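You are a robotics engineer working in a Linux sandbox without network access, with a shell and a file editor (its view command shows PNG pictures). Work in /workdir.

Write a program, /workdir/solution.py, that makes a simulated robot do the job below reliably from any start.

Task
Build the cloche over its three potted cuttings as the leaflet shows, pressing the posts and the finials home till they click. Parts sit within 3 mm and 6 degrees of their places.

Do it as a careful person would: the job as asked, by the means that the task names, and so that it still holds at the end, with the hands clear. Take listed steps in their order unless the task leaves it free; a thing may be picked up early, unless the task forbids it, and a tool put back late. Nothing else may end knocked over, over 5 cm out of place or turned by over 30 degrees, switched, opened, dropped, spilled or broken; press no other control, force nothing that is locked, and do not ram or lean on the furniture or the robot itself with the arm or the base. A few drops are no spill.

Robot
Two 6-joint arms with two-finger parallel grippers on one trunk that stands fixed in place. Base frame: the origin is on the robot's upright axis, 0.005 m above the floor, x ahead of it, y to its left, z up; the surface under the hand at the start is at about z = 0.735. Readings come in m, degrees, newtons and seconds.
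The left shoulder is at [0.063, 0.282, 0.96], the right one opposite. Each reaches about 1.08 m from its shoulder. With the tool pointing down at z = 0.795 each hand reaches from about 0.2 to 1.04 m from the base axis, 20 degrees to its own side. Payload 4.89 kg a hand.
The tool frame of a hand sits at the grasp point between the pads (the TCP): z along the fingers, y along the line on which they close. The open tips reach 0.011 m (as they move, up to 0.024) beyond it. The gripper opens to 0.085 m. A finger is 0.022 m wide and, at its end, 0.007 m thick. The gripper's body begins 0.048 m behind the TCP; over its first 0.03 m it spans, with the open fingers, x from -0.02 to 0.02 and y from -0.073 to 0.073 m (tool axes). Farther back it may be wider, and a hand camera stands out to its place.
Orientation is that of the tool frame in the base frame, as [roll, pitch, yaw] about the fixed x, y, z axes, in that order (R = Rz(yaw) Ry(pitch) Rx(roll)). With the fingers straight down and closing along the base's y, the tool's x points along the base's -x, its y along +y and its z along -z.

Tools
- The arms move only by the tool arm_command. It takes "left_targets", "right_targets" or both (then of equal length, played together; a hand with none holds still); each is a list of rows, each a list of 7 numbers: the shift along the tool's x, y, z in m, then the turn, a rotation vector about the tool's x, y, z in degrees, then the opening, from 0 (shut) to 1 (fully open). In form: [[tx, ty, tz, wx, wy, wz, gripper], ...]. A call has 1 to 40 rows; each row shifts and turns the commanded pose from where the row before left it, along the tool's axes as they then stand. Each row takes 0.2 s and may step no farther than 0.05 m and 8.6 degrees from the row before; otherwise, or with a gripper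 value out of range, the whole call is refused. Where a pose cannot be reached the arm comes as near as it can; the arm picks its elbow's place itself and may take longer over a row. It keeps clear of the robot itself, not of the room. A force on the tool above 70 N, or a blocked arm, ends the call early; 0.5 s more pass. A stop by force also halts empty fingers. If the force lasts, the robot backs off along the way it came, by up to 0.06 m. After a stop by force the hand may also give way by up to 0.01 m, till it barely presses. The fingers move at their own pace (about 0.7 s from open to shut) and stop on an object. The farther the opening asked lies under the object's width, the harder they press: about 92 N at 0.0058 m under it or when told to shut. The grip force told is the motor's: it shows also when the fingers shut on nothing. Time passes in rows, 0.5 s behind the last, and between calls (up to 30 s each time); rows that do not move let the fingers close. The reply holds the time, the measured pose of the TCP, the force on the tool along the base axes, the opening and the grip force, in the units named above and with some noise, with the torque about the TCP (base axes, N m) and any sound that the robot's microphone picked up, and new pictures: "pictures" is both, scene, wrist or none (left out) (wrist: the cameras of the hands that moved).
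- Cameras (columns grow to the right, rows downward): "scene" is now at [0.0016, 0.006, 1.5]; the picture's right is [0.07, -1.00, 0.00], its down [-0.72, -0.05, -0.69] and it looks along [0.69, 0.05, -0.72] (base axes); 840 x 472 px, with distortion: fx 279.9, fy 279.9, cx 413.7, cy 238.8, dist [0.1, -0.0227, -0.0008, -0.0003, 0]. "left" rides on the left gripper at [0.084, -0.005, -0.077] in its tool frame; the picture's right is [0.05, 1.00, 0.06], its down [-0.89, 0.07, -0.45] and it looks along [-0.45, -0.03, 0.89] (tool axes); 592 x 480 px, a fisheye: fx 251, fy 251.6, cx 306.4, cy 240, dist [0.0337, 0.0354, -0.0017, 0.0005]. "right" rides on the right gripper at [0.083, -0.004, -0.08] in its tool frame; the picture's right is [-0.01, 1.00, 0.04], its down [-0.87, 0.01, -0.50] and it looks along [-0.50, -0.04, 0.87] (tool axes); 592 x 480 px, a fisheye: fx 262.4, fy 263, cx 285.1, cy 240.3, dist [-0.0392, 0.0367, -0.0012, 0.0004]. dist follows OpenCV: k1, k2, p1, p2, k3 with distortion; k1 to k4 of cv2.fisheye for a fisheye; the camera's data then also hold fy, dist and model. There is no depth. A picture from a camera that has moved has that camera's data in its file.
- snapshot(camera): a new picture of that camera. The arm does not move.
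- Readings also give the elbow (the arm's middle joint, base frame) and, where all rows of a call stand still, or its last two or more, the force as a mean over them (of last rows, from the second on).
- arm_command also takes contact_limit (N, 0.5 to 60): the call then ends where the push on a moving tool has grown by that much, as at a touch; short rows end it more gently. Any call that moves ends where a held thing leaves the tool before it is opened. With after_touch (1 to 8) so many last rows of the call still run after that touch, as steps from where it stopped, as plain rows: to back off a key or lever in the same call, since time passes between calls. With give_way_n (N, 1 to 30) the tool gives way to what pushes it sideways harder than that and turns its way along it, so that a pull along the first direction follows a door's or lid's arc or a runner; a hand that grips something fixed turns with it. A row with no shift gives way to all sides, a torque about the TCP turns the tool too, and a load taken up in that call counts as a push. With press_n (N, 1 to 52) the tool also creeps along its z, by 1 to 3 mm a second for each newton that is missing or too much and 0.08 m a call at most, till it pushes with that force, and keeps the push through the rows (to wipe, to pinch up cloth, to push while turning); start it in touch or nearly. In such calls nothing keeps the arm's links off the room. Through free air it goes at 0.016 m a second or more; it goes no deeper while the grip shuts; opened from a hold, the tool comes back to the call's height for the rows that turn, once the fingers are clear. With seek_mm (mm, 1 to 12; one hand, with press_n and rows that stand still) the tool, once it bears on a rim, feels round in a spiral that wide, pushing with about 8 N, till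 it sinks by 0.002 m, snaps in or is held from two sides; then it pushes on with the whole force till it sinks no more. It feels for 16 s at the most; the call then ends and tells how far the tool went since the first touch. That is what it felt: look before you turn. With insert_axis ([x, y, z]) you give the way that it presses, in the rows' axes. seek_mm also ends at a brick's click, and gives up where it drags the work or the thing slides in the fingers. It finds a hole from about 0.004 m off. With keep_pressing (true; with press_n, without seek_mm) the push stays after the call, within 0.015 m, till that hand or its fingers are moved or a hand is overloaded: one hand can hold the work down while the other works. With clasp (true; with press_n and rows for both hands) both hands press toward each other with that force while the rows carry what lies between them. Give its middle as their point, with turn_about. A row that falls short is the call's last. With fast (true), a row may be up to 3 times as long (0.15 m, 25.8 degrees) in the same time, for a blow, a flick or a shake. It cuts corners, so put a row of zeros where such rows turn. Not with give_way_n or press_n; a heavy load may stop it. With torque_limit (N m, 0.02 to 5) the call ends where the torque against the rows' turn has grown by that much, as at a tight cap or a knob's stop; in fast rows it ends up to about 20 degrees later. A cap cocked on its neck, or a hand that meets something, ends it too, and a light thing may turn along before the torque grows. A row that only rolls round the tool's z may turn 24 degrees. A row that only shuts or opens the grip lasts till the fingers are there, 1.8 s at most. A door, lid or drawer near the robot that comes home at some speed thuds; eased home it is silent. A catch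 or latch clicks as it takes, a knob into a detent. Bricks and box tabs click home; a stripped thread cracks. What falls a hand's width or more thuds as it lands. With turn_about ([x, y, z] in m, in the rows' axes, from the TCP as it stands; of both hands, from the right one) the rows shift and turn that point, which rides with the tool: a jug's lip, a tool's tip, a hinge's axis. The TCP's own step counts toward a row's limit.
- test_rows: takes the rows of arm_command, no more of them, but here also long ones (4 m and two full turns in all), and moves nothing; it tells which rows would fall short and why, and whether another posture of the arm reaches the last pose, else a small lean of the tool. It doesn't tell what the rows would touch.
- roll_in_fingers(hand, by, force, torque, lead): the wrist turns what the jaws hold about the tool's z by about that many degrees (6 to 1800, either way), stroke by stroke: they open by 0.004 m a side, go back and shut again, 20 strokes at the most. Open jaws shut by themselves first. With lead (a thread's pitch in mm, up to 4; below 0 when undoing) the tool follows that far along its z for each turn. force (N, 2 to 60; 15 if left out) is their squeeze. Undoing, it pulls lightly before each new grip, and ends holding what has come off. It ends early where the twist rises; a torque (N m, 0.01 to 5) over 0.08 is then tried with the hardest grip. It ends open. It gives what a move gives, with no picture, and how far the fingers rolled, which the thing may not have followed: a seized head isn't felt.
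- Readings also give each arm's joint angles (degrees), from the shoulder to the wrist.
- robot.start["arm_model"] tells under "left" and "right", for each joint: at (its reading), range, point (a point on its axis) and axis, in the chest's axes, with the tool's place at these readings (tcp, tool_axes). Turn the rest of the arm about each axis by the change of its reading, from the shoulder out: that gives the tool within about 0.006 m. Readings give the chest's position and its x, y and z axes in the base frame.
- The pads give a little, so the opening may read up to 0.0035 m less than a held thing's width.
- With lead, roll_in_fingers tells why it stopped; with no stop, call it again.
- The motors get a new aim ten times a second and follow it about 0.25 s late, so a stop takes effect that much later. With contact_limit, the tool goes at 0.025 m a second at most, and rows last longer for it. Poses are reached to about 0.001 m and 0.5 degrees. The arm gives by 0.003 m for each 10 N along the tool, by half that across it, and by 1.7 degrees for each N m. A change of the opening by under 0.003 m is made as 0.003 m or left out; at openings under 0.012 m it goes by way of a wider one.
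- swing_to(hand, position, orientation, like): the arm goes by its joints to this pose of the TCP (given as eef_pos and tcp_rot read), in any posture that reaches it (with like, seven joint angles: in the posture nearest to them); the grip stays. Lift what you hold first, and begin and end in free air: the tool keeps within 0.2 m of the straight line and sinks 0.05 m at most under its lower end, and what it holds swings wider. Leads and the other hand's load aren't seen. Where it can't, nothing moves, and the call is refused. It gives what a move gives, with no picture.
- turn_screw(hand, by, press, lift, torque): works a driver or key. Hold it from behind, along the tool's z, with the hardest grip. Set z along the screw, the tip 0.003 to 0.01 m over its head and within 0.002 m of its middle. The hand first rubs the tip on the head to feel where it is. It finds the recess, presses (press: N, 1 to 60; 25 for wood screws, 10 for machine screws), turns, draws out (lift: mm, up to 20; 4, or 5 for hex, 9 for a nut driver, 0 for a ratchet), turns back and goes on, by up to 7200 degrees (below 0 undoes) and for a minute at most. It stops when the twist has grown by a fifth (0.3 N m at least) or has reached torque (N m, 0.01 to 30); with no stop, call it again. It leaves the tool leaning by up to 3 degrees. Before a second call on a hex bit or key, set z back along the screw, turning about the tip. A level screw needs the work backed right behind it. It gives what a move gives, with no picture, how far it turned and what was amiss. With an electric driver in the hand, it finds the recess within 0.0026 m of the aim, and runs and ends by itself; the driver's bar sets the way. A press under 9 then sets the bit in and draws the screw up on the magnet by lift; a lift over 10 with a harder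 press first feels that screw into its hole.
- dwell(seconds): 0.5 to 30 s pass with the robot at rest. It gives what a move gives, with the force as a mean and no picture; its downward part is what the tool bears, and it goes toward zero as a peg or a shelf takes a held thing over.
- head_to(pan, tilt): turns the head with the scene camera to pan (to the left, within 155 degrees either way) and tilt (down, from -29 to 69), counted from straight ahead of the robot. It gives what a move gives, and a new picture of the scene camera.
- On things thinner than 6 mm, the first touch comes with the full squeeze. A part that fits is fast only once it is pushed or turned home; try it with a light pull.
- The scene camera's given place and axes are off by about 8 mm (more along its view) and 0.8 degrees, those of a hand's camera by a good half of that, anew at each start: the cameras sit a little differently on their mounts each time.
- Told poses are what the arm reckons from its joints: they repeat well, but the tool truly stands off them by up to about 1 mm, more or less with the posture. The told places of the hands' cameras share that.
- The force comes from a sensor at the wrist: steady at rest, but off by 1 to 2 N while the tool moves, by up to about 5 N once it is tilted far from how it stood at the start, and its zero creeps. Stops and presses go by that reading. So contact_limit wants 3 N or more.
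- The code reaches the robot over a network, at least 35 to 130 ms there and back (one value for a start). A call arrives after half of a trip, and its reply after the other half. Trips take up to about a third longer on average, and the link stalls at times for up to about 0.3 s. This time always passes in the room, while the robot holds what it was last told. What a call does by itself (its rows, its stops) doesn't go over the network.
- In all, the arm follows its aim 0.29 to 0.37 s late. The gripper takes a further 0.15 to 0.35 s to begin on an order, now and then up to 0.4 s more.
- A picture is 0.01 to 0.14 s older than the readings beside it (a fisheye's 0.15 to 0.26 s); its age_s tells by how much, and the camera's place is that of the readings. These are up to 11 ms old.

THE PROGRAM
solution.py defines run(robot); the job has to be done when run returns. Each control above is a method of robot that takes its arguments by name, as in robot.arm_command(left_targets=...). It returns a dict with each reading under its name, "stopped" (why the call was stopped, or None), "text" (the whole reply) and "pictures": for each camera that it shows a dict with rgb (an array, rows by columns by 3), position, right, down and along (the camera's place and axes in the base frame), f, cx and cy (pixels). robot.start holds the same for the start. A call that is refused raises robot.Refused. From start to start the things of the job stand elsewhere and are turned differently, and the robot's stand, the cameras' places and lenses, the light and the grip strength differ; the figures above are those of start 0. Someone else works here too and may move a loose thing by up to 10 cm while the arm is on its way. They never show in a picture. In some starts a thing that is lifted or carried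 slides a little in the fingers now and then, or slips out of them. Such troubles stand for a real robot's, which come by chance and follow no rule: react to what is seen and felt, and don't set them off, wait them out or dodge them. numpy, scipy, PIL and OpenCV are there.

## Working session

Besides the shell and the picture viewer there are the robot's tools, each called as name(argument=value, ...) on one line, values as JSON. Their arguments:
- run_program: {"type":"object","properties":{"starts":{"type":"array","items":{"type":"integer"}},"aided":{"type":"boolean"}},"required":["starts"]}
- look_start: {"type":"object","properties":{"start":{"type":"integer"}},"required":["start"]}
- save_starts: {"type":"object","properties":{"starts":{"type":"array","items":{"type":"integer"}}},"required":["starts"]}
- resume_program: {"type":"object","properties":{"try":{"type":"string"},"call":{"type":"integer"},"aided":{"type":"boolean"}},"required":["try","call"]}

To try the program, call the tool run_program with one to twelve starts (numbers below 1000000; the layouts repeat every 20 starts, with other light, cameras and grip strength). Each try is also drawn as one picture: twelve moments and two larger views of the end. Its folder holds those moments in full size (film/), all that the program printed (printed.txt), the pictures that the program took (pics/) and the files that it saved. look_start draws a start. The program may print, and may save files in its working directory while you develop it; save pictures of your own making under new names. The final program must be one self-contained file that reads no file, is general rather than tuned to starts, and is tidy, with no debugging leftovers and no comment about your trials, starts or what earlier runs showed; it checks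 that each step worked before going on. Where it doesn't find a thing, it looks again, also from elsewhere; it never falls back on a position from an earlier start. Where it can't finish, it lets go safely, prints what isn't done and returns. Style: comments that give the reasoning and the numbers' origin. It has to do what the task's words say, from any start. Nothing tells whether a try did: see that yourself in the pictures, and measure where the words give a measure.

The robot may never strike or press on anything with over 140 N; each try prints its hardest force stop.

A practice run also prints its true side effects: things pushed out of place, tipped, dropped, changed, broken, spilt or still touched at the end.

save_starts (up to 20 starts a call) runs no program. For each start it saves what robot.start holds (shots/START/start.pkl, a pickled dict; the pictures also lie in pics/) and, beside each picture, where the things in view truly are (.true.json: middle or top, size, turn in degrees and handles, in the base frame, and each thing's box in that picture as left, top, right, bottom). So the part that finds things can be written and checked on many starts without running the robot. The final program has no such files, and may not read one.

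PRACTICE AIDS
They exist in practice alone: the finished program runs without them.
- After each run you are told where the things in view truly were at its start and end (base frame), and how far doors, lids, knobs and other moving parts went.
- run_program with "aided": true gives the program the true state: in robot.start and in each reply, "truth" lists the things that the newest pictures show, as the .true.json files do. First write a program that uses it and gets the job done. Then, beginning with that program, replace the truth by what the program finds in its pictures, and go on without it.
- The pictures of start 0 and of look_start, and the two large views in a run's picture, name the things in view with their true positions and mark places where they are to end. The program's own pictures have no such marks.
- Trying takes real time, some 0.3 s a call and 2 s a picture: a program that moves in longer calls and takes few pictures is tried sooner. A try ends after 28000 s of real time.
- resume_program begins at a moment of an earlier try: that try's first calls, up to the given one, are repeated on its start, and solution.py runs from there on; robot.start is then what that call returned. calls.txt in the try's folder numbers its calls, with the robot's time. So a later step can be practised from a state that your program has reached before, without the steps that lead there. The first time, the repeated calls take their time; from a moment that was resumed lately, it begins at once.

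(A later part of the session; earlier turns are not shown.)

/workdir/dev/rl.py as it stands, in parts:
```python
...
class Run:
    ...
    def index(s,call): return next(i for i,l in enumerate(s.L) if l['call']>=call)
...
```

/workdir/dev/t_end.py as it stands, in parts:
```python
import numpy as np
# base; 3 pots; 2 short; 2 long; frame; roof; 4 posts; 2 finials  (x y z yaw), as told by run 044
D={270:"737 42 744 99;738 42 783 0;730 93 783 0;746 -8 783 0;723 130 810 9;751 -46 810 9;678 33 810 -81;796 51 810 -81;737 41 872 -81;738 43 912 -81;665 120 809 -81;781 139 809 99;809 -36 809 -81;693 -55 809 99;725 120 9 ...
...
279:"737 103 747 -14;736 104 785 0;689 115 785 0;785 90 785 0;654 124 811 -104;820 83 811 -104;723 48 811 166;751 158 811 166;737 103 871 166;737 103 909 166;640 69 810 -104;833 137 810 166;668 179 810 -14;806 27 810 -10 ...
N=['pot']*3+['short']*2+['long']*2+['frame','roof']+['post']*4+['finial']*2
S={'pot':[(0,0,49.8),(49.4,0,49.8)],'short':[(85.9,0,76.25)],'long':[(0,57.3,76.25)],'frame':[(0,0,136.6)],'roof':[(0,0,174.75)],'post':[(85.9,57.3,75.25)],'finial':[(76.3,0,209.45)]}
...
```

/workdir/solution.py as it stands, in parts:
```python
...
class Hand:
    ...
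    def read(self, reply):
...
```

View /workdir/runs/046_start309/film.png

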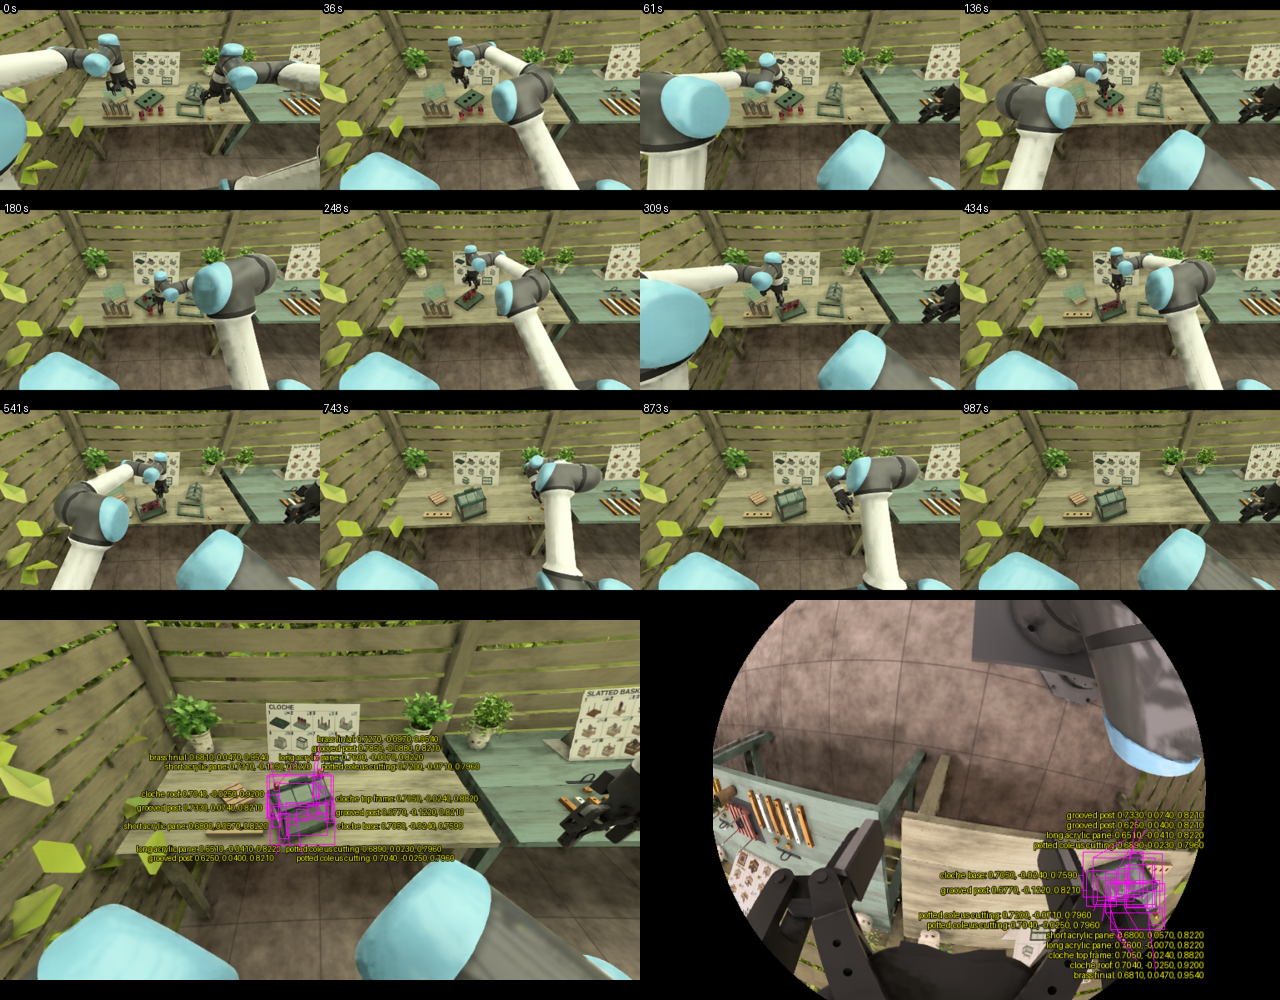

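run_program(starts=[310,311,312,313,314,315,316,317,318,319])

```text
start 310: the program ran to its end; ended at 917 s after 485 calls; force stops 0; side effects: none; picture: runs/047_start310/film.png
truly, at the start (base frame, m): cloche base middle [0.795, 0.021, 0.744], turned 98.0 degrees; potted coleus cutting middle [0.583, 0.101, 0.775], turned 119.0 degrees; potted coleus cutting middle [0.59, -0.084, 0.775], turned -66.0 degrees; potted coleus cutting middle [0.576, 0.016, 0.775], turned 131.0 degrees; short acrylic pane middle [0.774, 0.269, 0.792], turned 79.0 degrees; short acrylic pane middle [0.809, 0.262, 0.792], turned 79.0 degrees; long acrylic pane middle [0.843, 0.255, 0.792], turned 79.0 degrees; long acrylic pane middle [0.878, 0.248, 0.792], turned 79.0 degrees; cloche top frame middle [0.624, -0.236, 0.738], turned -85.0 degrees; cloche roof middle [0.84, -0.227, 0.771], turned 161.0 degrees; grooved post middle [0.591, 0.344, 0.806], turned -173.0 degrees; grooved post middle [0.591, 0.295, 0.806], turned 164.0 degrees; grooved post middle [0.591, 0.246, 0.806], turned -67.0 degrees; grooved post middle [0.591, 0.197, 0.806], turned 110.0 degrees; brass finial middle [0.779, -0.447, 0.739], turned -155.0 degrees; brass finial middle [0.634, -0.382, 0.739], turned 126.0 degrees
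truly, at the end (base frame, m): cloche base middle [0.748, 0.042, 0.744], turned 99.0 degrees; potted coleus cutting middle [0.739, 0.092, 0.783], turned 38.0 degrees; potted coleus cutting middle [0.748, 0.041, 0.783], turned -117.0 degrees; potted coleus cutting middle [0.756, -0.009, 0.783], turned 65.0 degrees; short acrylic pane middle [0.733, 0.129, 0.81], turned 9.0 degrees; short acrylic pane middle [0.761, -0.046, 0.81], turned 9.0 degrees; long acrylic pane middle [0.689, 0.032, 0.81], turned -81.0 degrees; long acrylic pane middle [0.805, 0.051, 0.81], turned -81.0 degrees; cloche top frame middle [0.748, 0.041, 0.872], turned -81.0 degrees; cloche roof middle [0.748, 0.041, 0.912], turned -80.0 degrees; grooved post middle [0.676, 0.12, 0.809], turned -171.0 degrees; grooved post middle [0.792, 0.139, 0.809], turned 99.0 degrees; grooved post middle [0.82, -0.036, 0.809], turned -81.0 degrees; grooved post middle [0.703, -0.055, 0.809], turned 99.0 degrees; brass finial middle [0.761, -0.036, 0.947], turned 43.0 degrees; brass finial middle [0.735, 0.119, 0.947], turned -20.0 degrees
Setback: the frame is not where it was.
All parts are built in.

start 311: the program ran to its end; ended at 889 s after 482 calls; force stops 0; side effects: none; picture: runs/047_start311/film.png
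truly, at the start (base frame, m): cloche base middle [0.584, 0.264, 0.758], turned -83.0 degrees; potted coleus cutting middle [0.453, 0.273, 0.787], turned 153.0 degrees; potted coleus cutting middle [0.766, 0.118, 0.787], turned -9.0 degrees; potted coleus cutting middle [0.482, 0.207, 0.787], turned 28.0 degrees; short acrylic pane middle [0.796, -0.039, 0.803], turned 14.0 degrees; short acrylic pane middle [0.788, -0.006, 0.803], turned -166.0 degrees; long acrylic pane middle [0.785, 0.028, 0.803], turned -166.0 degrees; long acrylic pane middle [0.772, 0.059, 0.803], turned -166.0 degrees; cloche top frame middle [0.61, 0.016, 0.752], turned 87.0 degrees; cloche roof middle [0.661, 0.479, 0.783], turned -111.0 degrees; grooved post middle [0.434, 0.554, 0.816], turned -150.0 degrees; grooved post middle [0.446, 0.509, 0.816], turned -176.0 degrees; grooved post middle [0.457, 0.463, 0.816], turned 63.0 degrees; grooved post middle [0.469, 0.418, 0.816], turned -81.0 degrees; brass finial middle [0.679, -0.131, 0.753], turned 76.0 degrees; brass finial middle [0.63, -0.18, 0.753], turned 42.0 degrees
truly, at the end (base frame, m): cloche base middle [0.582, 0.265, 0.758], turned -83.0 degrees; potted coleus cutting middle [0.588, 0.216, 0.794], turned -110.0 degrees; potted coleus cutting middle [0.575, 0.313, 0.794], turned 133.0 degrees; potted coleus cutting middle [0.581, 0.264, 0.794], turned 110.0 degrees; short acrylic pane middle [0.571, 0.348, 0.82], turned 7.0 degrees; short acrylic pane middle [0.593, 0.181, 0.82], turned -173.0 degrees; long acrylic pane middle [0.637, 0.272, 0.82], turned 97.0 degrees; long acrylic pane middle [0.526, 0.257, 0.82], turned 97.0 degrees; cloche top frame middle [0.583, 0.265, 0.879], turned 97.0 degrees; cloche roof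 middle [0.584, 0.265, 0.917], turned 97.0 degrees; grooved post middle [0.627, 0.355, 0.819], turned 97.0 degrees; grooved post middle [0.537, 0.175, 0.819], turned 97.0 degrees; grooved post middle [0.648, 0.189, 0.819], turned 8.0 degrees; grooved post middle [0.516, 0.341, 0.819], turned -173.0 degrees; brass finial middle [0.593, 0.19, 0.95], turned -82.0 degrees; brass finial middle [0.574, 0.339, 0.95], turned 97.0 degrees
Setback: the fingers shut to 0.0 mm on the frame.
All parts are built in.

start 312: the program ran to its end; ended at 871 s after 472 calls; force stops 0; side effects: none; picture: runs/047_start312/film.png
truly, at the start (base frame, m): cloche base middle [0.618, 0.07, 0.756], turned -107.0 degrees; potted coleus cutting middle [0.469, 0.191, 0.785], turned -83.0 degrees; potted coleus cutting middle [0.49, 0.083, 0.785], turned 95.0 degrees; potted coleus cutting middle [0.795, 0.049, 0.785], turned -117.0 degrees; short acrylic pane middle [0.627, 0.294, 0.802], turned 115.0 degrees; short acrylic pane middle [0.658, 0.308, 0.802], turned 115.0 degrees; long acrylic pane middle [0.688, 0.322, 0.802], turned 115.0 degrees; long acrylic pane middle [0.718, 0.335, 0.802], turned 115.0 degrees; cloche top frame middle [0.496, -0.141, 0.751], turned -95.0 degrees; cloche roof middle [0.689, -0.182, 0.782], turned 1.0 degrees; grooved post middle [0.595, 0.461, 0.815], turned 70.0 degrees; grooved post middle [0.563, 0.427, 0.815], turned -120.0 degrees; grooved post middle [0.531, 0.394, 0.815], turned -22.0 degrees; grooved post middle [0.499, 0.361, 0.815], turned 41.0 degrees; brass finial middle [0.713, -0.318, 0.752], turned 68.0 degrees; brass finial middle [0.615, -0.291, 0.752], turned -10.0 degrees
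truly, at the end (base frame, m): cloche base middle [0.618, 0.07, 0.756], turned -107.0 degrees; potted coleus cutting middle [0.618, 0.07, 0.793], turned -24.0 degrees; potted coleus cutting middle [0.604, 0.024, 0.793], turned 168.0 degrees; potted coleus cutting middle [0.632, 0.116, 0.793], turned -28.0 degrees; short acrylic pane middle [0.594, -0.009, 0.818], turned 163.0 degrees; short acrylic pane middle [0.642, 0.149, 0.818], turned 163.0 degrees; long acrylic pane middle [0.565, 0.086, 0.818], turned 73.0 degrees; long acrylic pane middle [0.671, 0.054, 0.818], turned 73.0 degrees; cloche top frame middle [0.618, 0.069, 0.877], turned -107.0 degrees; cloche roof middle [0.619, 0.069, 0.914], turned 73.0 degrees; grooved post middle [0.695, 0.134, 0.817], turned -16.0 degrees; grooved post middle [0.541, 0.006, 0.817], turned 163.0 degrees; grooved post middle [0.647, -0.026, 0.817], turned -107.0 degrees; grooved post middle [0.589, 0.166, 0.817], turned -17.0 degrees; brass finial middle [0.64, 0.14, 0.947], turned 13.0 degrees; brass finial middle [0.598, -0.001, 0.947], turned -106.0 degrees
Setback: the fingers shut to 0.0 mm on the roof.
All parts are built in.

start 313: the program ran to its end; ended at 910 s after 484 calls; force stops 0; side effects: none; picture: runs/047_start313/film.png
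truly, at the start (base frame, m): cloche base middle [0.701, 0.086, 0.748], turned -99.0 degrees; potted coleus cutting middle [0.571, 0.164, 0.778], turned 20.0 degrees; potted coleus cutting middle [0.58, 0.053, 0.778], turned -93.0 degrees; potted coleus cutting middle [0.839, 0.129, 0.778], turned -85.0 degrees; short acrylic pane middle [0.752, -0.216, 0.795], turned 104.0 degrees; short acrylic pane middle [0.786, -0.207, 0.795], turned 104.0 degrees; long acrylic pane middle [0.819, -0.199, 0.795], turned 104.0 degrees; long acrylic pane middle [0.853, -0.191, 0.795], turned 104.0 degrees; cloche top frame middle [0.618, -0.144, 0.743], turned -85.0 degrees; cloche roof middle [0.828, 0.307, 0.775], turned -120.0 degrees; grooved post middle [0.611, 0.427, 0.809], turned -23.0 degrees; grooved post middle [0.621, 0.38, 0.809], turned -20.0 degrees; grooved post middle [0.631, 0.333, 0.809], turned -121.0 degrees; grooved post middle [0.641, 0.286, 0.809], turned 145.0 degrees; brass finial middle [0.547, -0.019, 0.744], turned 20.0 degrees; brass finial middle [0.791, -0.363, 0.744], turned 33.0 degrees
truly, at the end (base frame, m): cloche base middle [0.653, 0.086, 0.748], turned -87.0 degrees; potted coleus cutting middle [0.657, 0.036, 0.786], turned -53.0 degrees; potted coleus cutting middle [0.653, 0.086, 0.786], turned 0.0 degrees; potted coleus cutting middle [0.65, 0.135, 0.786], turned 23.0 degrees; short acrylic pane middle [0.658, 0.0, 0.813], turned -177.0 degrees; short acrylic pane middle [0.647, 0.171, 0.813], turned -177.0 degrees; long acrylic pane middle [0.595, 0.083, 0.813], turned -87.0 degrees; long acrylic pane middle [0.709, 0.09, 0.813], turned -87.0 degrees; cloche top frame middle [0.653, 0.086, 0.873], turned -87.0 degrees; cloche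 roof middle [0.654, 0.086, 0.912], turned 94.0 degrees; grooved post middle [0.59, 0.169, 0.812], turned -87.0 degrees; grooved post middle [0.6, -0.003, 0.812], turned -87.0 degrees; grooved post middle [0.705, 0.175, 0.812], turned -177.0 degrees; grooved post middle [0.715, 0.003, 0.812], turned -177.0 degrees; brass finial middle [0.659, 0.009, 0.946], turned -139.0 degrees; brass finial middle [0.649, 0.162, 0.946], turned -157.0 degrees
All parts are built in.

start 314: the program ran to its end; ended at 952 s after 488 calls; force stops 0; side effects: none; picture: runs/047_start314/film.png
truly, at the start (base frame, m): cloche base middle [0.802, 0.027, 0.747], turned -113.0 degrees; potted coleus cutting middle [0.635, 0.127, 0.776], turned -11.0 degrees; potted coleus cutting middle [0.96, 0.076, 0.776], turned -22.0 degrees; potted coleus cutting middle [0.63, 0.007, 0.776], turned -125.0 degrees; short acrylic pane middle [0.753, 0.337, 0.793], turned 66.0 degrees; short acrylic pane middle [0.784, 0.323, 0.793], turned 66.0 degrees; long acrylic pane middle [0.815, 0.309, 0.793], turned 66.0 degrees; long acrylic pane middle [0.845, 0.296, 0.793], turned 66.0 degrees; cloche top frame middle [0.671, -0.266, 0.741], turned -80.0 degrees; cloche roof middle [0.894, -0.201, 0.773], turned 153.0 degrees; grooved post middle [0.618, 0.354, 0.806], turned 81.0 degrees; grooved post middle [0.618, 0.307, 0.806], turned 178.0 degrees; grooved post middle [0.619, 0.261, 0.806], turned 18.0 degrees; grooved post middle [0.62, 0.214, 0.806], turned 7.0 degrees; brass finial middle [0.64, -0.095, 0.742], turned 139.0 degrees; brass finial middle [0.851, -0.341, 0.742], turned -109.0 degrees
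truly, at the end (base frame, m): cloche base middle [0.744, 0.047, 0.747], turned -113.0 degrees; potted coleus cutting middle [0.744, 0.047, 0.784], turned -19.0 degrees; potted coleus cutting middle [0.762, 0.091, 0.784], turned -89.0 degrees; potted coleus cutting middle [0.725, 0.003, 0.784], turned -57.0 degrees; short acrylic pane middle [0.712, -0.031, 0.81], turned -23.0 degrees; short acrylic pane middle [0.777, 0.124, 0.81], turned -23.0 degrees; long acrylic pane middle [0.692, 0.068, 0.81], turned 67.0 degrees; long acrylic pane middle [0.796, 0.026, 0.81], turned 67.0 degrees; cloche top frame middle [0.744, 0.047, 0.868], turned 68.0 degrees; cloche roof middle [0.744, 0.048, 0.906], turned -113.0 degrees; grooved post middle [0.763, -0.052, 0.809], turned -22.0 degrees; grooved post middle [0.66, -0.009, 0.809], turned 68.0 degrees; grooved post middle [0.828, 0.103, 0.809], turned -22.0 degrees; grooved post middle [0.724, 0.146, 0.809], turned 67.0 degrees; brass finial middle [0.773, 0.116, 0.94], turned 10.0 degrees; brass finial middle [0.715, -0.021, 0.94], turned -112.0 degrees
Setback: the fingers shut to 0.0 mm on the finial.
All parts are built in.

start 315: the program ran to its end; ended at 1021 s after 518 calls; force stops 0; side effects: none; picture: runs/047_start315/film.png
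truly, at the start (base frame, m): cloche base middle [0.844, -0.031, 0.756], turned 10.0 degrees; potted coleus cutting middle [0.665, 0.338, 0.785], turned -70.0 degrees; potted coleus cutting middle [0.672, -0.071, 0.785], turned 162.0 degrees; potted coleus cutting middle [0.603, -0.138, 0.785], turned -76.0 degrees; short acrylic pane middle [0.828, -0.25, 0.802], turned 62.0 degrees; short acrylic pane middle [0.859, -0.266, 0.802], turned 62.0 degrees; long acrylic pane middle [0.889, -0.282, 0.802], turned -117.0 degrees; long acrylic pane middle [0.92, -0.298, 0.802], turned 62.0 degrees; cloche top frame middle [0.663, -0.297, 0.75], turned -110.0 degrees; cloche roof middle [0.908, 0.22, 0.782], turned 120.0 degrees; grooved post middle [0.679, 0.244, 0.816], turned -126.0 degrees; grooved post middle [0.688, 0.197, 0.816], turned 122.0 degrees; grooved post middle [0.697, 0.151, 0.816], turned 105.0 degrees; grooved post middle [0.706, 0.104, 0.816], turned 100.0 degrees; brass finial middle [0.651, -0.483, 0.751], turned -99.0 degrees; brass finial middle [0.57, -0.481, 0.751], turned 178.0 degrees
truly, at the end (base frame, m): cloche base middle [0.727, -0.07, 0.756], turned 11.0 degrees; potted coleus cutting middle [0.776, -0.06, 0.793], turned -62.0 degrees; potted coleus cutting middle [0.679, -0.08, 0.793], turned 172.0 degrees; potted coleus cutting middle [0.726, -0.071, 0.793], turned -157.0 degrees; short acrylic pane middle [0.642, -0.086, 0.82], turned 101.0 degrees; short acrylic pane middle [0.811, -0.054, 0.82], turned 101.0 degrees; long acrylic pane middle [0.738, -0.126, 0.82], turned -169.0 degrees; long acrylic pane middle [0.717, -0.014, 0.82], turned 11.0 degrees; cloche top frame middle [0.727, -0.07, 0.88], turned -169.0 degrees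; cloche roof middle [0.727, -0.07, 0.918], turned -169.0 degrees; grooved post middle [0.822, -0.11, 0.819], turned -169.0 degrees; grooved post middle [0.8, 0.002, 0.819], turned 101.0 degrees; grooved post middle [0.653, -0.142, 0.819], turned -169.0 degrees; grooved post middle [0.632, -0.03, 0.819], turned 11.0 degrees; brass finial middle [0.652, -0.084, 0.953], turned -169.0 degrees; brass finial middle [0.802, -0.055, 0.953], turned 168.0 degrees
Setback: the right arm was stopped: stopped in row 5 (right hand): the held thing left the tool; the commanded pose is now the measured one.
All parts are built in.

start 316: the program ran to its end; ended at 1068 s after 527 calls; force stops 0; side effects: none; picture: runs/047_start316/film.png
truly, at the start (base frame, m): cloche base middle [0.793, 0.09, 0.745], turned -75.0 degrees; potted coleus cutting middle [0.641, 0.138, 0.775], turned -178.0 degrees; potted coleus cutting middle [0.887, -0.068, 0.775], turned -8.0 degrees; potted coleus cutting middle [0.624, 0.027, 0.775], turned -41.0 degrees; short acrylic pane middle [0.848, 0.332, 0.791], turned 93.0 degrees; short acrylic pane middle [0.882, 0.334, 0.791], turned 93.0 degrees; long acrylic pane middle [0.916, 0.336, 0.791], turned 93.0 degrees; long acrylic pane middle [0.95, 0.338, 0.791], turned 93.0 degrees; cloche top frame middle [0.673, -0.185, 0.739], turned -98.0 degrees; cloche roof middle [0.882, -0.226, 0.771], turned 105.0 degrees; grooved post middle [0.731, 0.46, 0.805], turned 29.0 degrees; grooved post middle [0.737, 0.413, 0.805], turned 86.0 degrees; grooved post middle [0.742, 0.366, 0.805], turned 17.0 degrees; grooved post middle [0.747, 0.319, 0.805], turned -152.0 degrees; brass finial middle [0.737, -0.33, 0.74],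 turned -137.0 degrees; brass finial middle [0.677, -0.318, 0.74], turned -82.0 degrees
truly, at the end (base frame, m): cloche base middle [0.734, 0.071, 0.745], turned -74.0 degrees; potted coleus cutting middle [0.735, 0.071, 0.782], turned 92.0 degrees; potted coleus cutting middle [0.722, 0.119, 0.782], turned 67.0 degrees; potted coleus cutting middle [0.748, 0.024, 0.782], turned -145.0 degrees; short acrylic pane middle [0.758, -0.011, 0.809], turned -165.0 degrees; short acrylic pane middle [0.712, 0.154, 0.809], turned 15.0 degrees; long acrylic pane middle [0.68, 0.056, 0.809], turned -74.0 degrees; long acrylic pane middle [0.789, 0.086, 0.809], turned -74.0 degrees; cloche top frame middle [0.734, 0.071, 0.868], turned -74.0 degrees; cloche roof middle [0.734, 0.071, 0.907], turned -74.0 degrees; grooved post middle [0.702, -0.027, 0.808], turned 15.0 degrees; grooved post middle [0.657, 0.138, 0.808], turned 16.0 degrees; grooved post middle [0.766, 0.169, 0.808], turned 15.0 degrees; grooved post middle [0.812, 0.004, 0.808], turned -164.0 degrees; brass finial middle [0.755, -0.002, 0.941], turned 49.0 degrees; brass finial middle [0.714, 0.144, 0.941], turned 96.0 degrees
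Setback: the left arm was stopped: stopped in row 5 (left hand): the held thing left the tool; the commanded pose is now the measured one.
Setback: the short pane is not to be seen.
All parts are built in.

start 317: the program ran to its end; ended at 887 s after 469 calls; force stops 0; side effects: none; picture: runs/047_start317/film.png
truly, at the start (base frame, m): cloche base middle [0.705, 0.046, 0.743], turned -81.0 degrees; potted coleus cutting middle [0.815, 0.068, 0.773], turned -147.0 degrees; potted coleus cutting middle [0.556, 0.102, 0.773], turned -94.0 degrees; potted coleus cutting middle [0.541, -0.065, 0.773], turned 29.0 degrees; short acrylic pane middle [0.775, 0.223, 0.789], turned 83.0 degrees; short acrylic pane middle [0.808, 0.218, 0.789], turned 83.0 degrees; long acrylic pane middle [0.842, 0.214, 0.789], turned 83.0 degrees; long acrylic pane middle [0.875, 0.21, 0.789], turned 83.0 degrees; cloche top frame middle [0.588, -0.223, 0.738], turned -95.0 degrees; cloche roof middle [0.757, -0.271, 0.769], turned 70.0 degrees; grooved post middle [0.659, 0.412, 0.802], turned 129.0 degrees; grooved post middle [0.647, 0.366, 0.802], turned 29.0 degrees; grooved post middle [0.636, 0.321, 0.802], turned -68.0 degrees; grooved post middle [0.624, 0.275, 0.802], turned -160.0 degrees; brass finial middle [0.7, -0.401, 0.739], turned 172.0 degrees; brass finial middle [0.549, -0.361, 0.739], turned 89.0 degrees
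truly, at the end (base frame, m): cloche base middle [0.705, 0.045, 0.743], turned -81.0 degrees; potted coleus cutting middle [0.697, 0.093, 0.78], turned 87.0 degrees; potted coleus cutting middle [0.705, 0.045, 0.78], turned 170.0 degrees; potted coleus cutting middle [0.714, -0.004, 0.78], turned -127.0 degrees; short acrylic pane middle [0.719, -0.038, 0.806], turned 9.0 degrees; short acrylic pane middle [0.691, 0.128, 0.806], turned 9.0 degrees; long acrylic pane middle [0.65, 0.035, 0.806], turned -81.0 degrees; long acrylic pane middle [0.76, 0.054, 0.806], turned -80.0 degrees; cloche top frame middle [0.705, 0.045, 0.865], turned -81.0 degrees; cloche roof middle [0.706, 0.045, 0.903], turned 99.0 degrees; grooved post middle [0.774, -0.029, 0.805], turned 99.0 degrees; grooved post middle [0.747, 0.137, 0.805], turned -81.0 degrees; grooved post middle [0.663, -0.047, 0.805], turned 9.0 degrees; grooved post middle [0.636, 0.119, 0.805], turned -81.0 degrees; brass finial middle [0.694, 0.119, 0.937], turned 39.0 degrees; brass finial middle [0.718, -0.029, 0.937], turned -81.0 degrees
All parts are built in.

start 318: the program ran to its end; ended at 847 s after 447 calls; force stops 0; side effects: none; picture: runs/047_start318/film.png
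truly, at the start (base frame, m): cloche base middle [0.823, 0.023, 0.746], turned -104.0 degrees; potted coleus cutting middle [0.655, 0.103, 0.777], turned -109.0 degrees; potted coleus cutting middle [0.663, 0.04, 0.777], turned -133.0 degrees; potted coleus cutting middle [0.601, -0.055, 0.777], turned -72.0 degrees; short acrylic pane middle [0.765, 0.23, 0.794], turned 99.0 degrees; short acrylic pane middle [0.799, 0.235, 0.794], turned 99.0 degrees; long acrylic pane middle [0.834, 0.24, 0.794], turned 99.0 degrees; long acrylic pane middle [0.868, 0.245, 0.794], turned 99.0 degrees; cloche top frame middle [0.66, -0.229, 0.741], turned -104.0 degrees; cloche roof middle [0.905, -0.323, 0.773], turned -56.0 degrees; grooved post middle [0.659, 0.357, 0.807], turned 140.0 degrees; grooved post middle [0.657, 0.309, 0.807], turned -27.0 degrees; grooved post middle [0.655, 0.26, 0.807], turned -110.0 degrees; grooved post middle [0.654, 0.212, 0.807], turned -15.0 degrees; brass finial middle [0.709, -0.427, 0.742], turned -121.0 degrees; brass finial middle [0.586, -0.418, 0.742], turned 68.0 degrees
truly, at the end (base frame, m): cloche base middle [0.746, 0.043, 0.746], turned -103.0 degrees; potted coleus cutting middle [0.746, 0.044, 0.784], turned 104.0 degrees; potted coleus cutting middle [0.734, -0.006, 0.784], turned 78.0 degrees; potted coleus cutting middle [0.758, 0.092, 0.784], turned -175.0 degrees; short acrylic pane middle [0.767, 0.128, 0.811], turned 167.0 degrees; short acrylic pane middle [0.727, -0.042, 0.811], turned 167.0 degrees; long acrylic pane middle [0.69, 0.056, 0.811], turned 77.0 degrees; long acrylic pane middle [0.803, 0.029, 0.811], turned 77.0 degrees; cloche top frame middle [0.747, 0.043, 0.872], turned -103.0 degrees;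 cloche roof middle [0.746, 0.043, 0.911], turned 77.0 degrees; grooved post middle [0.783, -0.055, 0.81], turned 76.0 degrees; grooved post middle [0.822, 0.114, 0.81], turned -13.0 degrees; grooved post middle [0.67, -0.028, 0.81], turned 166.0 degrees; grooved post middle [0.709, 0.141, 0.81], turned -13.0 degrees; brass finial middle [0.728, -0.032, 0.946], turned 17.0 degrees; brass finial middle [0.764, 0.118, 0.946], turned 137.0 degrees
All parts are built in.

start 319: the program ran to its end; ended at 844 s after 452 calls; force stops 0; side effects: none; picture: runs/047_start319/film.png
truly, at the start (base frame, m): cloche base middle [0.788, 0.103, 0.747], turned -2.0 degrees; potted coleus cutting middle [0.922, 0.254, 0.777], turned 46.0 degrees; potted coleus cutting middle [0.913, -0.096, 0.777], turned -120.0 degrees; potted coleus cutting middle [0.639, 0.176, 0.777], turned -27.0 degrees; short acrylic pane middle [0.862, -0.255, 0.794], turned 106.0 degrees; short acrylic pane middle [0.895, -0.246, 0.794], turned 106.0 degrees; long acrylic pane middle [0.928, -0.237, 0.794], turned 106.0 degrees; long acrylic pane middle [0.96, -0.228, 0.794], turned 106.0 degrees; cloche top frame middle [0.74, -0.099, 0.742], turned -114.0 degrees; cloche roof middle [0.798, 0.292, 0.774], turned -96.0 degrees; grooved post middle [0.613, 0.45, 0.807], turned 78.0 degrees; grooved post middle [0.62, 0.403, 0.807], turned 41.0 degrees; grooved post middle [0.628, 0.356, 0.807], turned -139.0 degrees; grooved post middle [0.635, 0.309, 0.807], turned 41.0 degrees; brass finial middle [0.688, -0.255, 0.743], turned 93.0 degrees; brass finial middle [0.614, -0.197, 0.743], turned 152.0 degrees
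truly, at the end (base frame, m): cloche base middle [0.729, 0.102, 0.747], turned -15.0 degrees; potted coleus cutting middle [0.729, 0.102, 0.785], turned -14.0 degrees; potted coleus cutting middle [0.683, 0.114, 0.785], turned -75.0 degrees; potted coleus cutting middle [0.777, 0.089, 0.785], turned -73.0 degrees; short acrylic pane middle [0.647, 0.124, 0.811], turned -105.0 degrees; short acrylic pane middle [0.811, 0.08, 0.811], turned -105.0 degrees; long acrylic pane middle [0.714, 0.047, 0.811], turned 165.0 degrees; long acrylic pane middle [0.744, 0.157, 0.811], turned 165.0 degrees; cloche top frame middle [0.73, 0.102, 0.871], turned 165.0 degrees; cloche roof middle [0.73, 0.102, 0.909], turned 165.0 degrees; grooved post middle [0.632, 0.07, 0.81], turned -15.0 degrees; grooved post middle [0.797, 0.025, 0.81], turned 75.0 degrees; grooved post middle [0.827, 0.135, 0.81], turned -15.0 degrees; grooved post middle [0.662, 0.179, 0.81], turned 75.0 degrees; brass finial middle [0.657, 0.122, 0.944], turned 154.0 degrees; brass finial middle [0.803, 0.083, 0.944], turned 159.0 degrees
All parts are built in.
```

```bash
cd /workdir && python - <<'E'
s=open('dev/t_end.py').read()
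D='''D={310:"748 42 744 99;739 92 783 0;748 41 783 0;756 -9 783 0;733 129 810 9;761 -46 810 9;689 32 810 -81;805 51 810 -81;748 41 872 -81;748 41 912 -80;676 120 809 -171;792 139 809 99;820 -36 809 -81;703 -55 809 99;761 -36 947 0;735 119 947 0",
311:"582 265 758 -83;588 216 794 0;575 313 794 0;581 264 794 0;571 348 820 7;593 181 820 -173;637 272 820 97;526 257 820 97;583 265 879 97;584 265 917 97;627 355 819 97;537 175 819 97;648 189 819 8;516 341 819 -173;593 190 950 0;574 339 950 0",
312:"618 70 756 -107;618 70 793 0;604 24 793 0;632 116 793 0;594 -9 818 163;642 149 818 163;565 86 818 73;671 54 818 73;618 69 877 -107;619 69 914 73;695 134 817 -16;541 6 817 163;647 -26 817 -107;589 166 817 -17;640 140 947 0;598 -1 947 0",
313:"653 86 748 -87;657 36 786 0;653 86 786 0;650 135 786 0;658 0 813 -177;647 171 813 -177;595 83 813 -87;709 90 813 -87;653 86 873 -87;654 86 912 94;590 169 812 -87;600 -3 812 -87;705 175 812 -177;715 3 812 -177;659 9 946 0;649 162 946 0",
314:"744 47 747 -113;744 47 784 0;762 91 784 0;725 3 784 0;712 -31 810 -23;777 124 810 -23;692 68 810 67;796 26 810 67;744 47 868 68;744 48 906 -113;763 -52 809 -22;660 -9 809 68;828 103 809 -22;724 146 809 67;773 116 940 0;715 -21 940 0",
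315:"727 -70 756 11;776 -60 793 0;679 -80 793 0;726 -71 793 0;642 -86 820 101;811 -54 820 101;738 -126 820 -169;717 -14 820 11;727 -70 880 -169;727 -70 918 -169;822 -110 819 -169;800 2 819 101;653 -142 819 -169;632 -30 819 11;652 -84 953 0;802 -55 953 0",
316:"734 71 745 -74;735 71 782 0;722 119 782 0;748 24 782 0;758 -11 809 -165;712 154 809 15;680 56 809 -74;789 86 809 -74;734 71 868 -74;734 71 907 -74;702 -27 808 15;657 138 808 16;766 169 808 15;812 4 808 -164;755 -2 941 0;714 144 941 0",
317:"705 45 743 -81;697 93 780 0;705 45 780 0;714 -4 780 0;719 -38 806 9;691 128 806 9;650 35 806 -81;760 54 806 -80;705 45 865 -81;706 45 903 99;774 -29 805 99;747 137 805 -81;663 -47 805 9;636 119 805 -81;694 119 937 0;718 -29 937 0",
318:"746 43 746 -103;746 44 784 0;734 -6 784 0;758 92 784 0;767 128 811 167;727 -42 811 167;690 56 811 77;803 29 811 77;747 43 872 -103;746 43 911 77;783 -55 810 76;822 114 810 -13;670 -28 810 166;709 141 810 -13;728 -32 946 0;764 118 946 0",
319:"729 102 747 -15;729 102 785 0;683 114 785 0;777 89 785 0;647 124 811 -105;811 80 811 -105;714 47 811 165;744 157 811 165;730 102 871 165;730 102 909 165;632 70 810 -15;797 25 810 75;827 135 810 -15;662 179 810 75;657 122 944 0;803 83 944 0"}
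'''
open('dev/t_end6.py','w').write('import numpy as np\n'+D+s[s.index("N=['pot']"):])
E
python dev/t_end6.py; cat runs/04[67]_start*/printed.txt | sed 's/row [0-9]*//; s/left arm\|right arm/arm/; s/(.* hand)//' | sort | uniq -c; cmp solution.py final_v5.py && cmp solution.py runs/047_start319/solution.py && echo same
```

```text
310 scale 1.031 worst 1.4 mm (long), 1 deg
311 scale 0.975 worst 2.3 mm (finial), 1 deg
312 scale 0.970 worst 1.7 mm (finial), 1 deg
313 scale 1.003 worst 2.1 mm (finial), 1 deg
314 scale 0.977 worst 1.4 mm (post), 1 deg
315 scale 0.997 worst 1.5 mm (pot), 0 deg
316 scale 0.995 worst 1.8 mm (short), 1 deg
317 scale 0.980 worst 1.9 mm (pot), 1 deg
318 scale 1.011 worst 1.6 mm (short), 1 deg
319 scale 0.994 worst 1.8 mm (pot), 0 deg
     20 All parts are built in.
      7 Setback: the arm was stopped: stopped in  : the held thing left the tool; the commanded pose is now the measured one.
      1 Setback: the fingers shut to 0.0 mm on the finial.
      1 Setback: the fingers shut to 0.0 mm on the frame.
      1 Setback: the fingers shut to 0.0 mm on the roof.
      1 Setback: the finial is not where it was.
      1 Setback: the frame is not where it was.
      1 Setback: the roof is not where it was.
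      1 Setback: the short pane is not to be seen.
same
```

View /workdir/runs/047_start316/film.png

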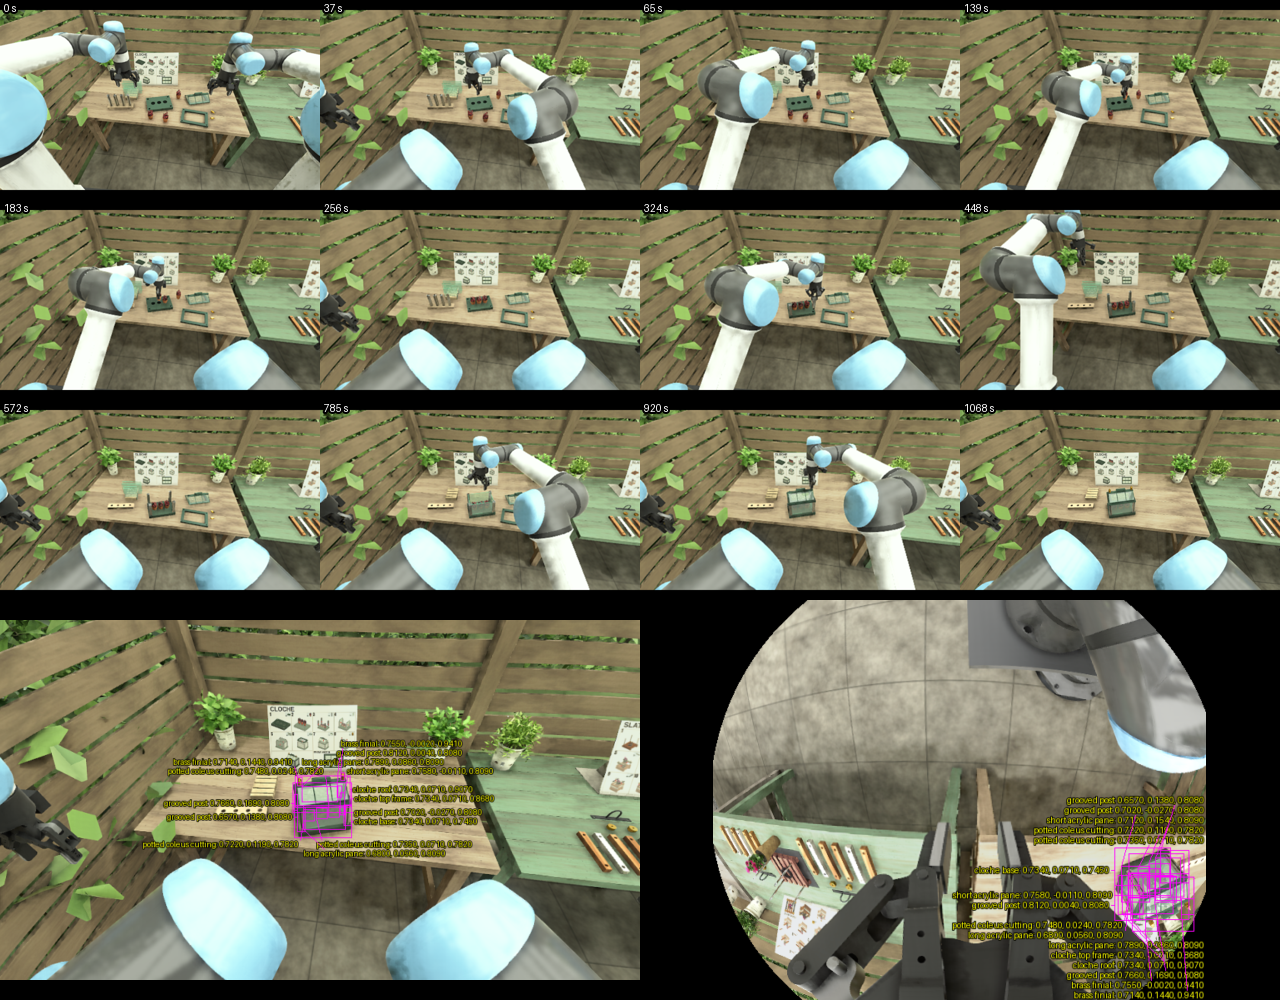

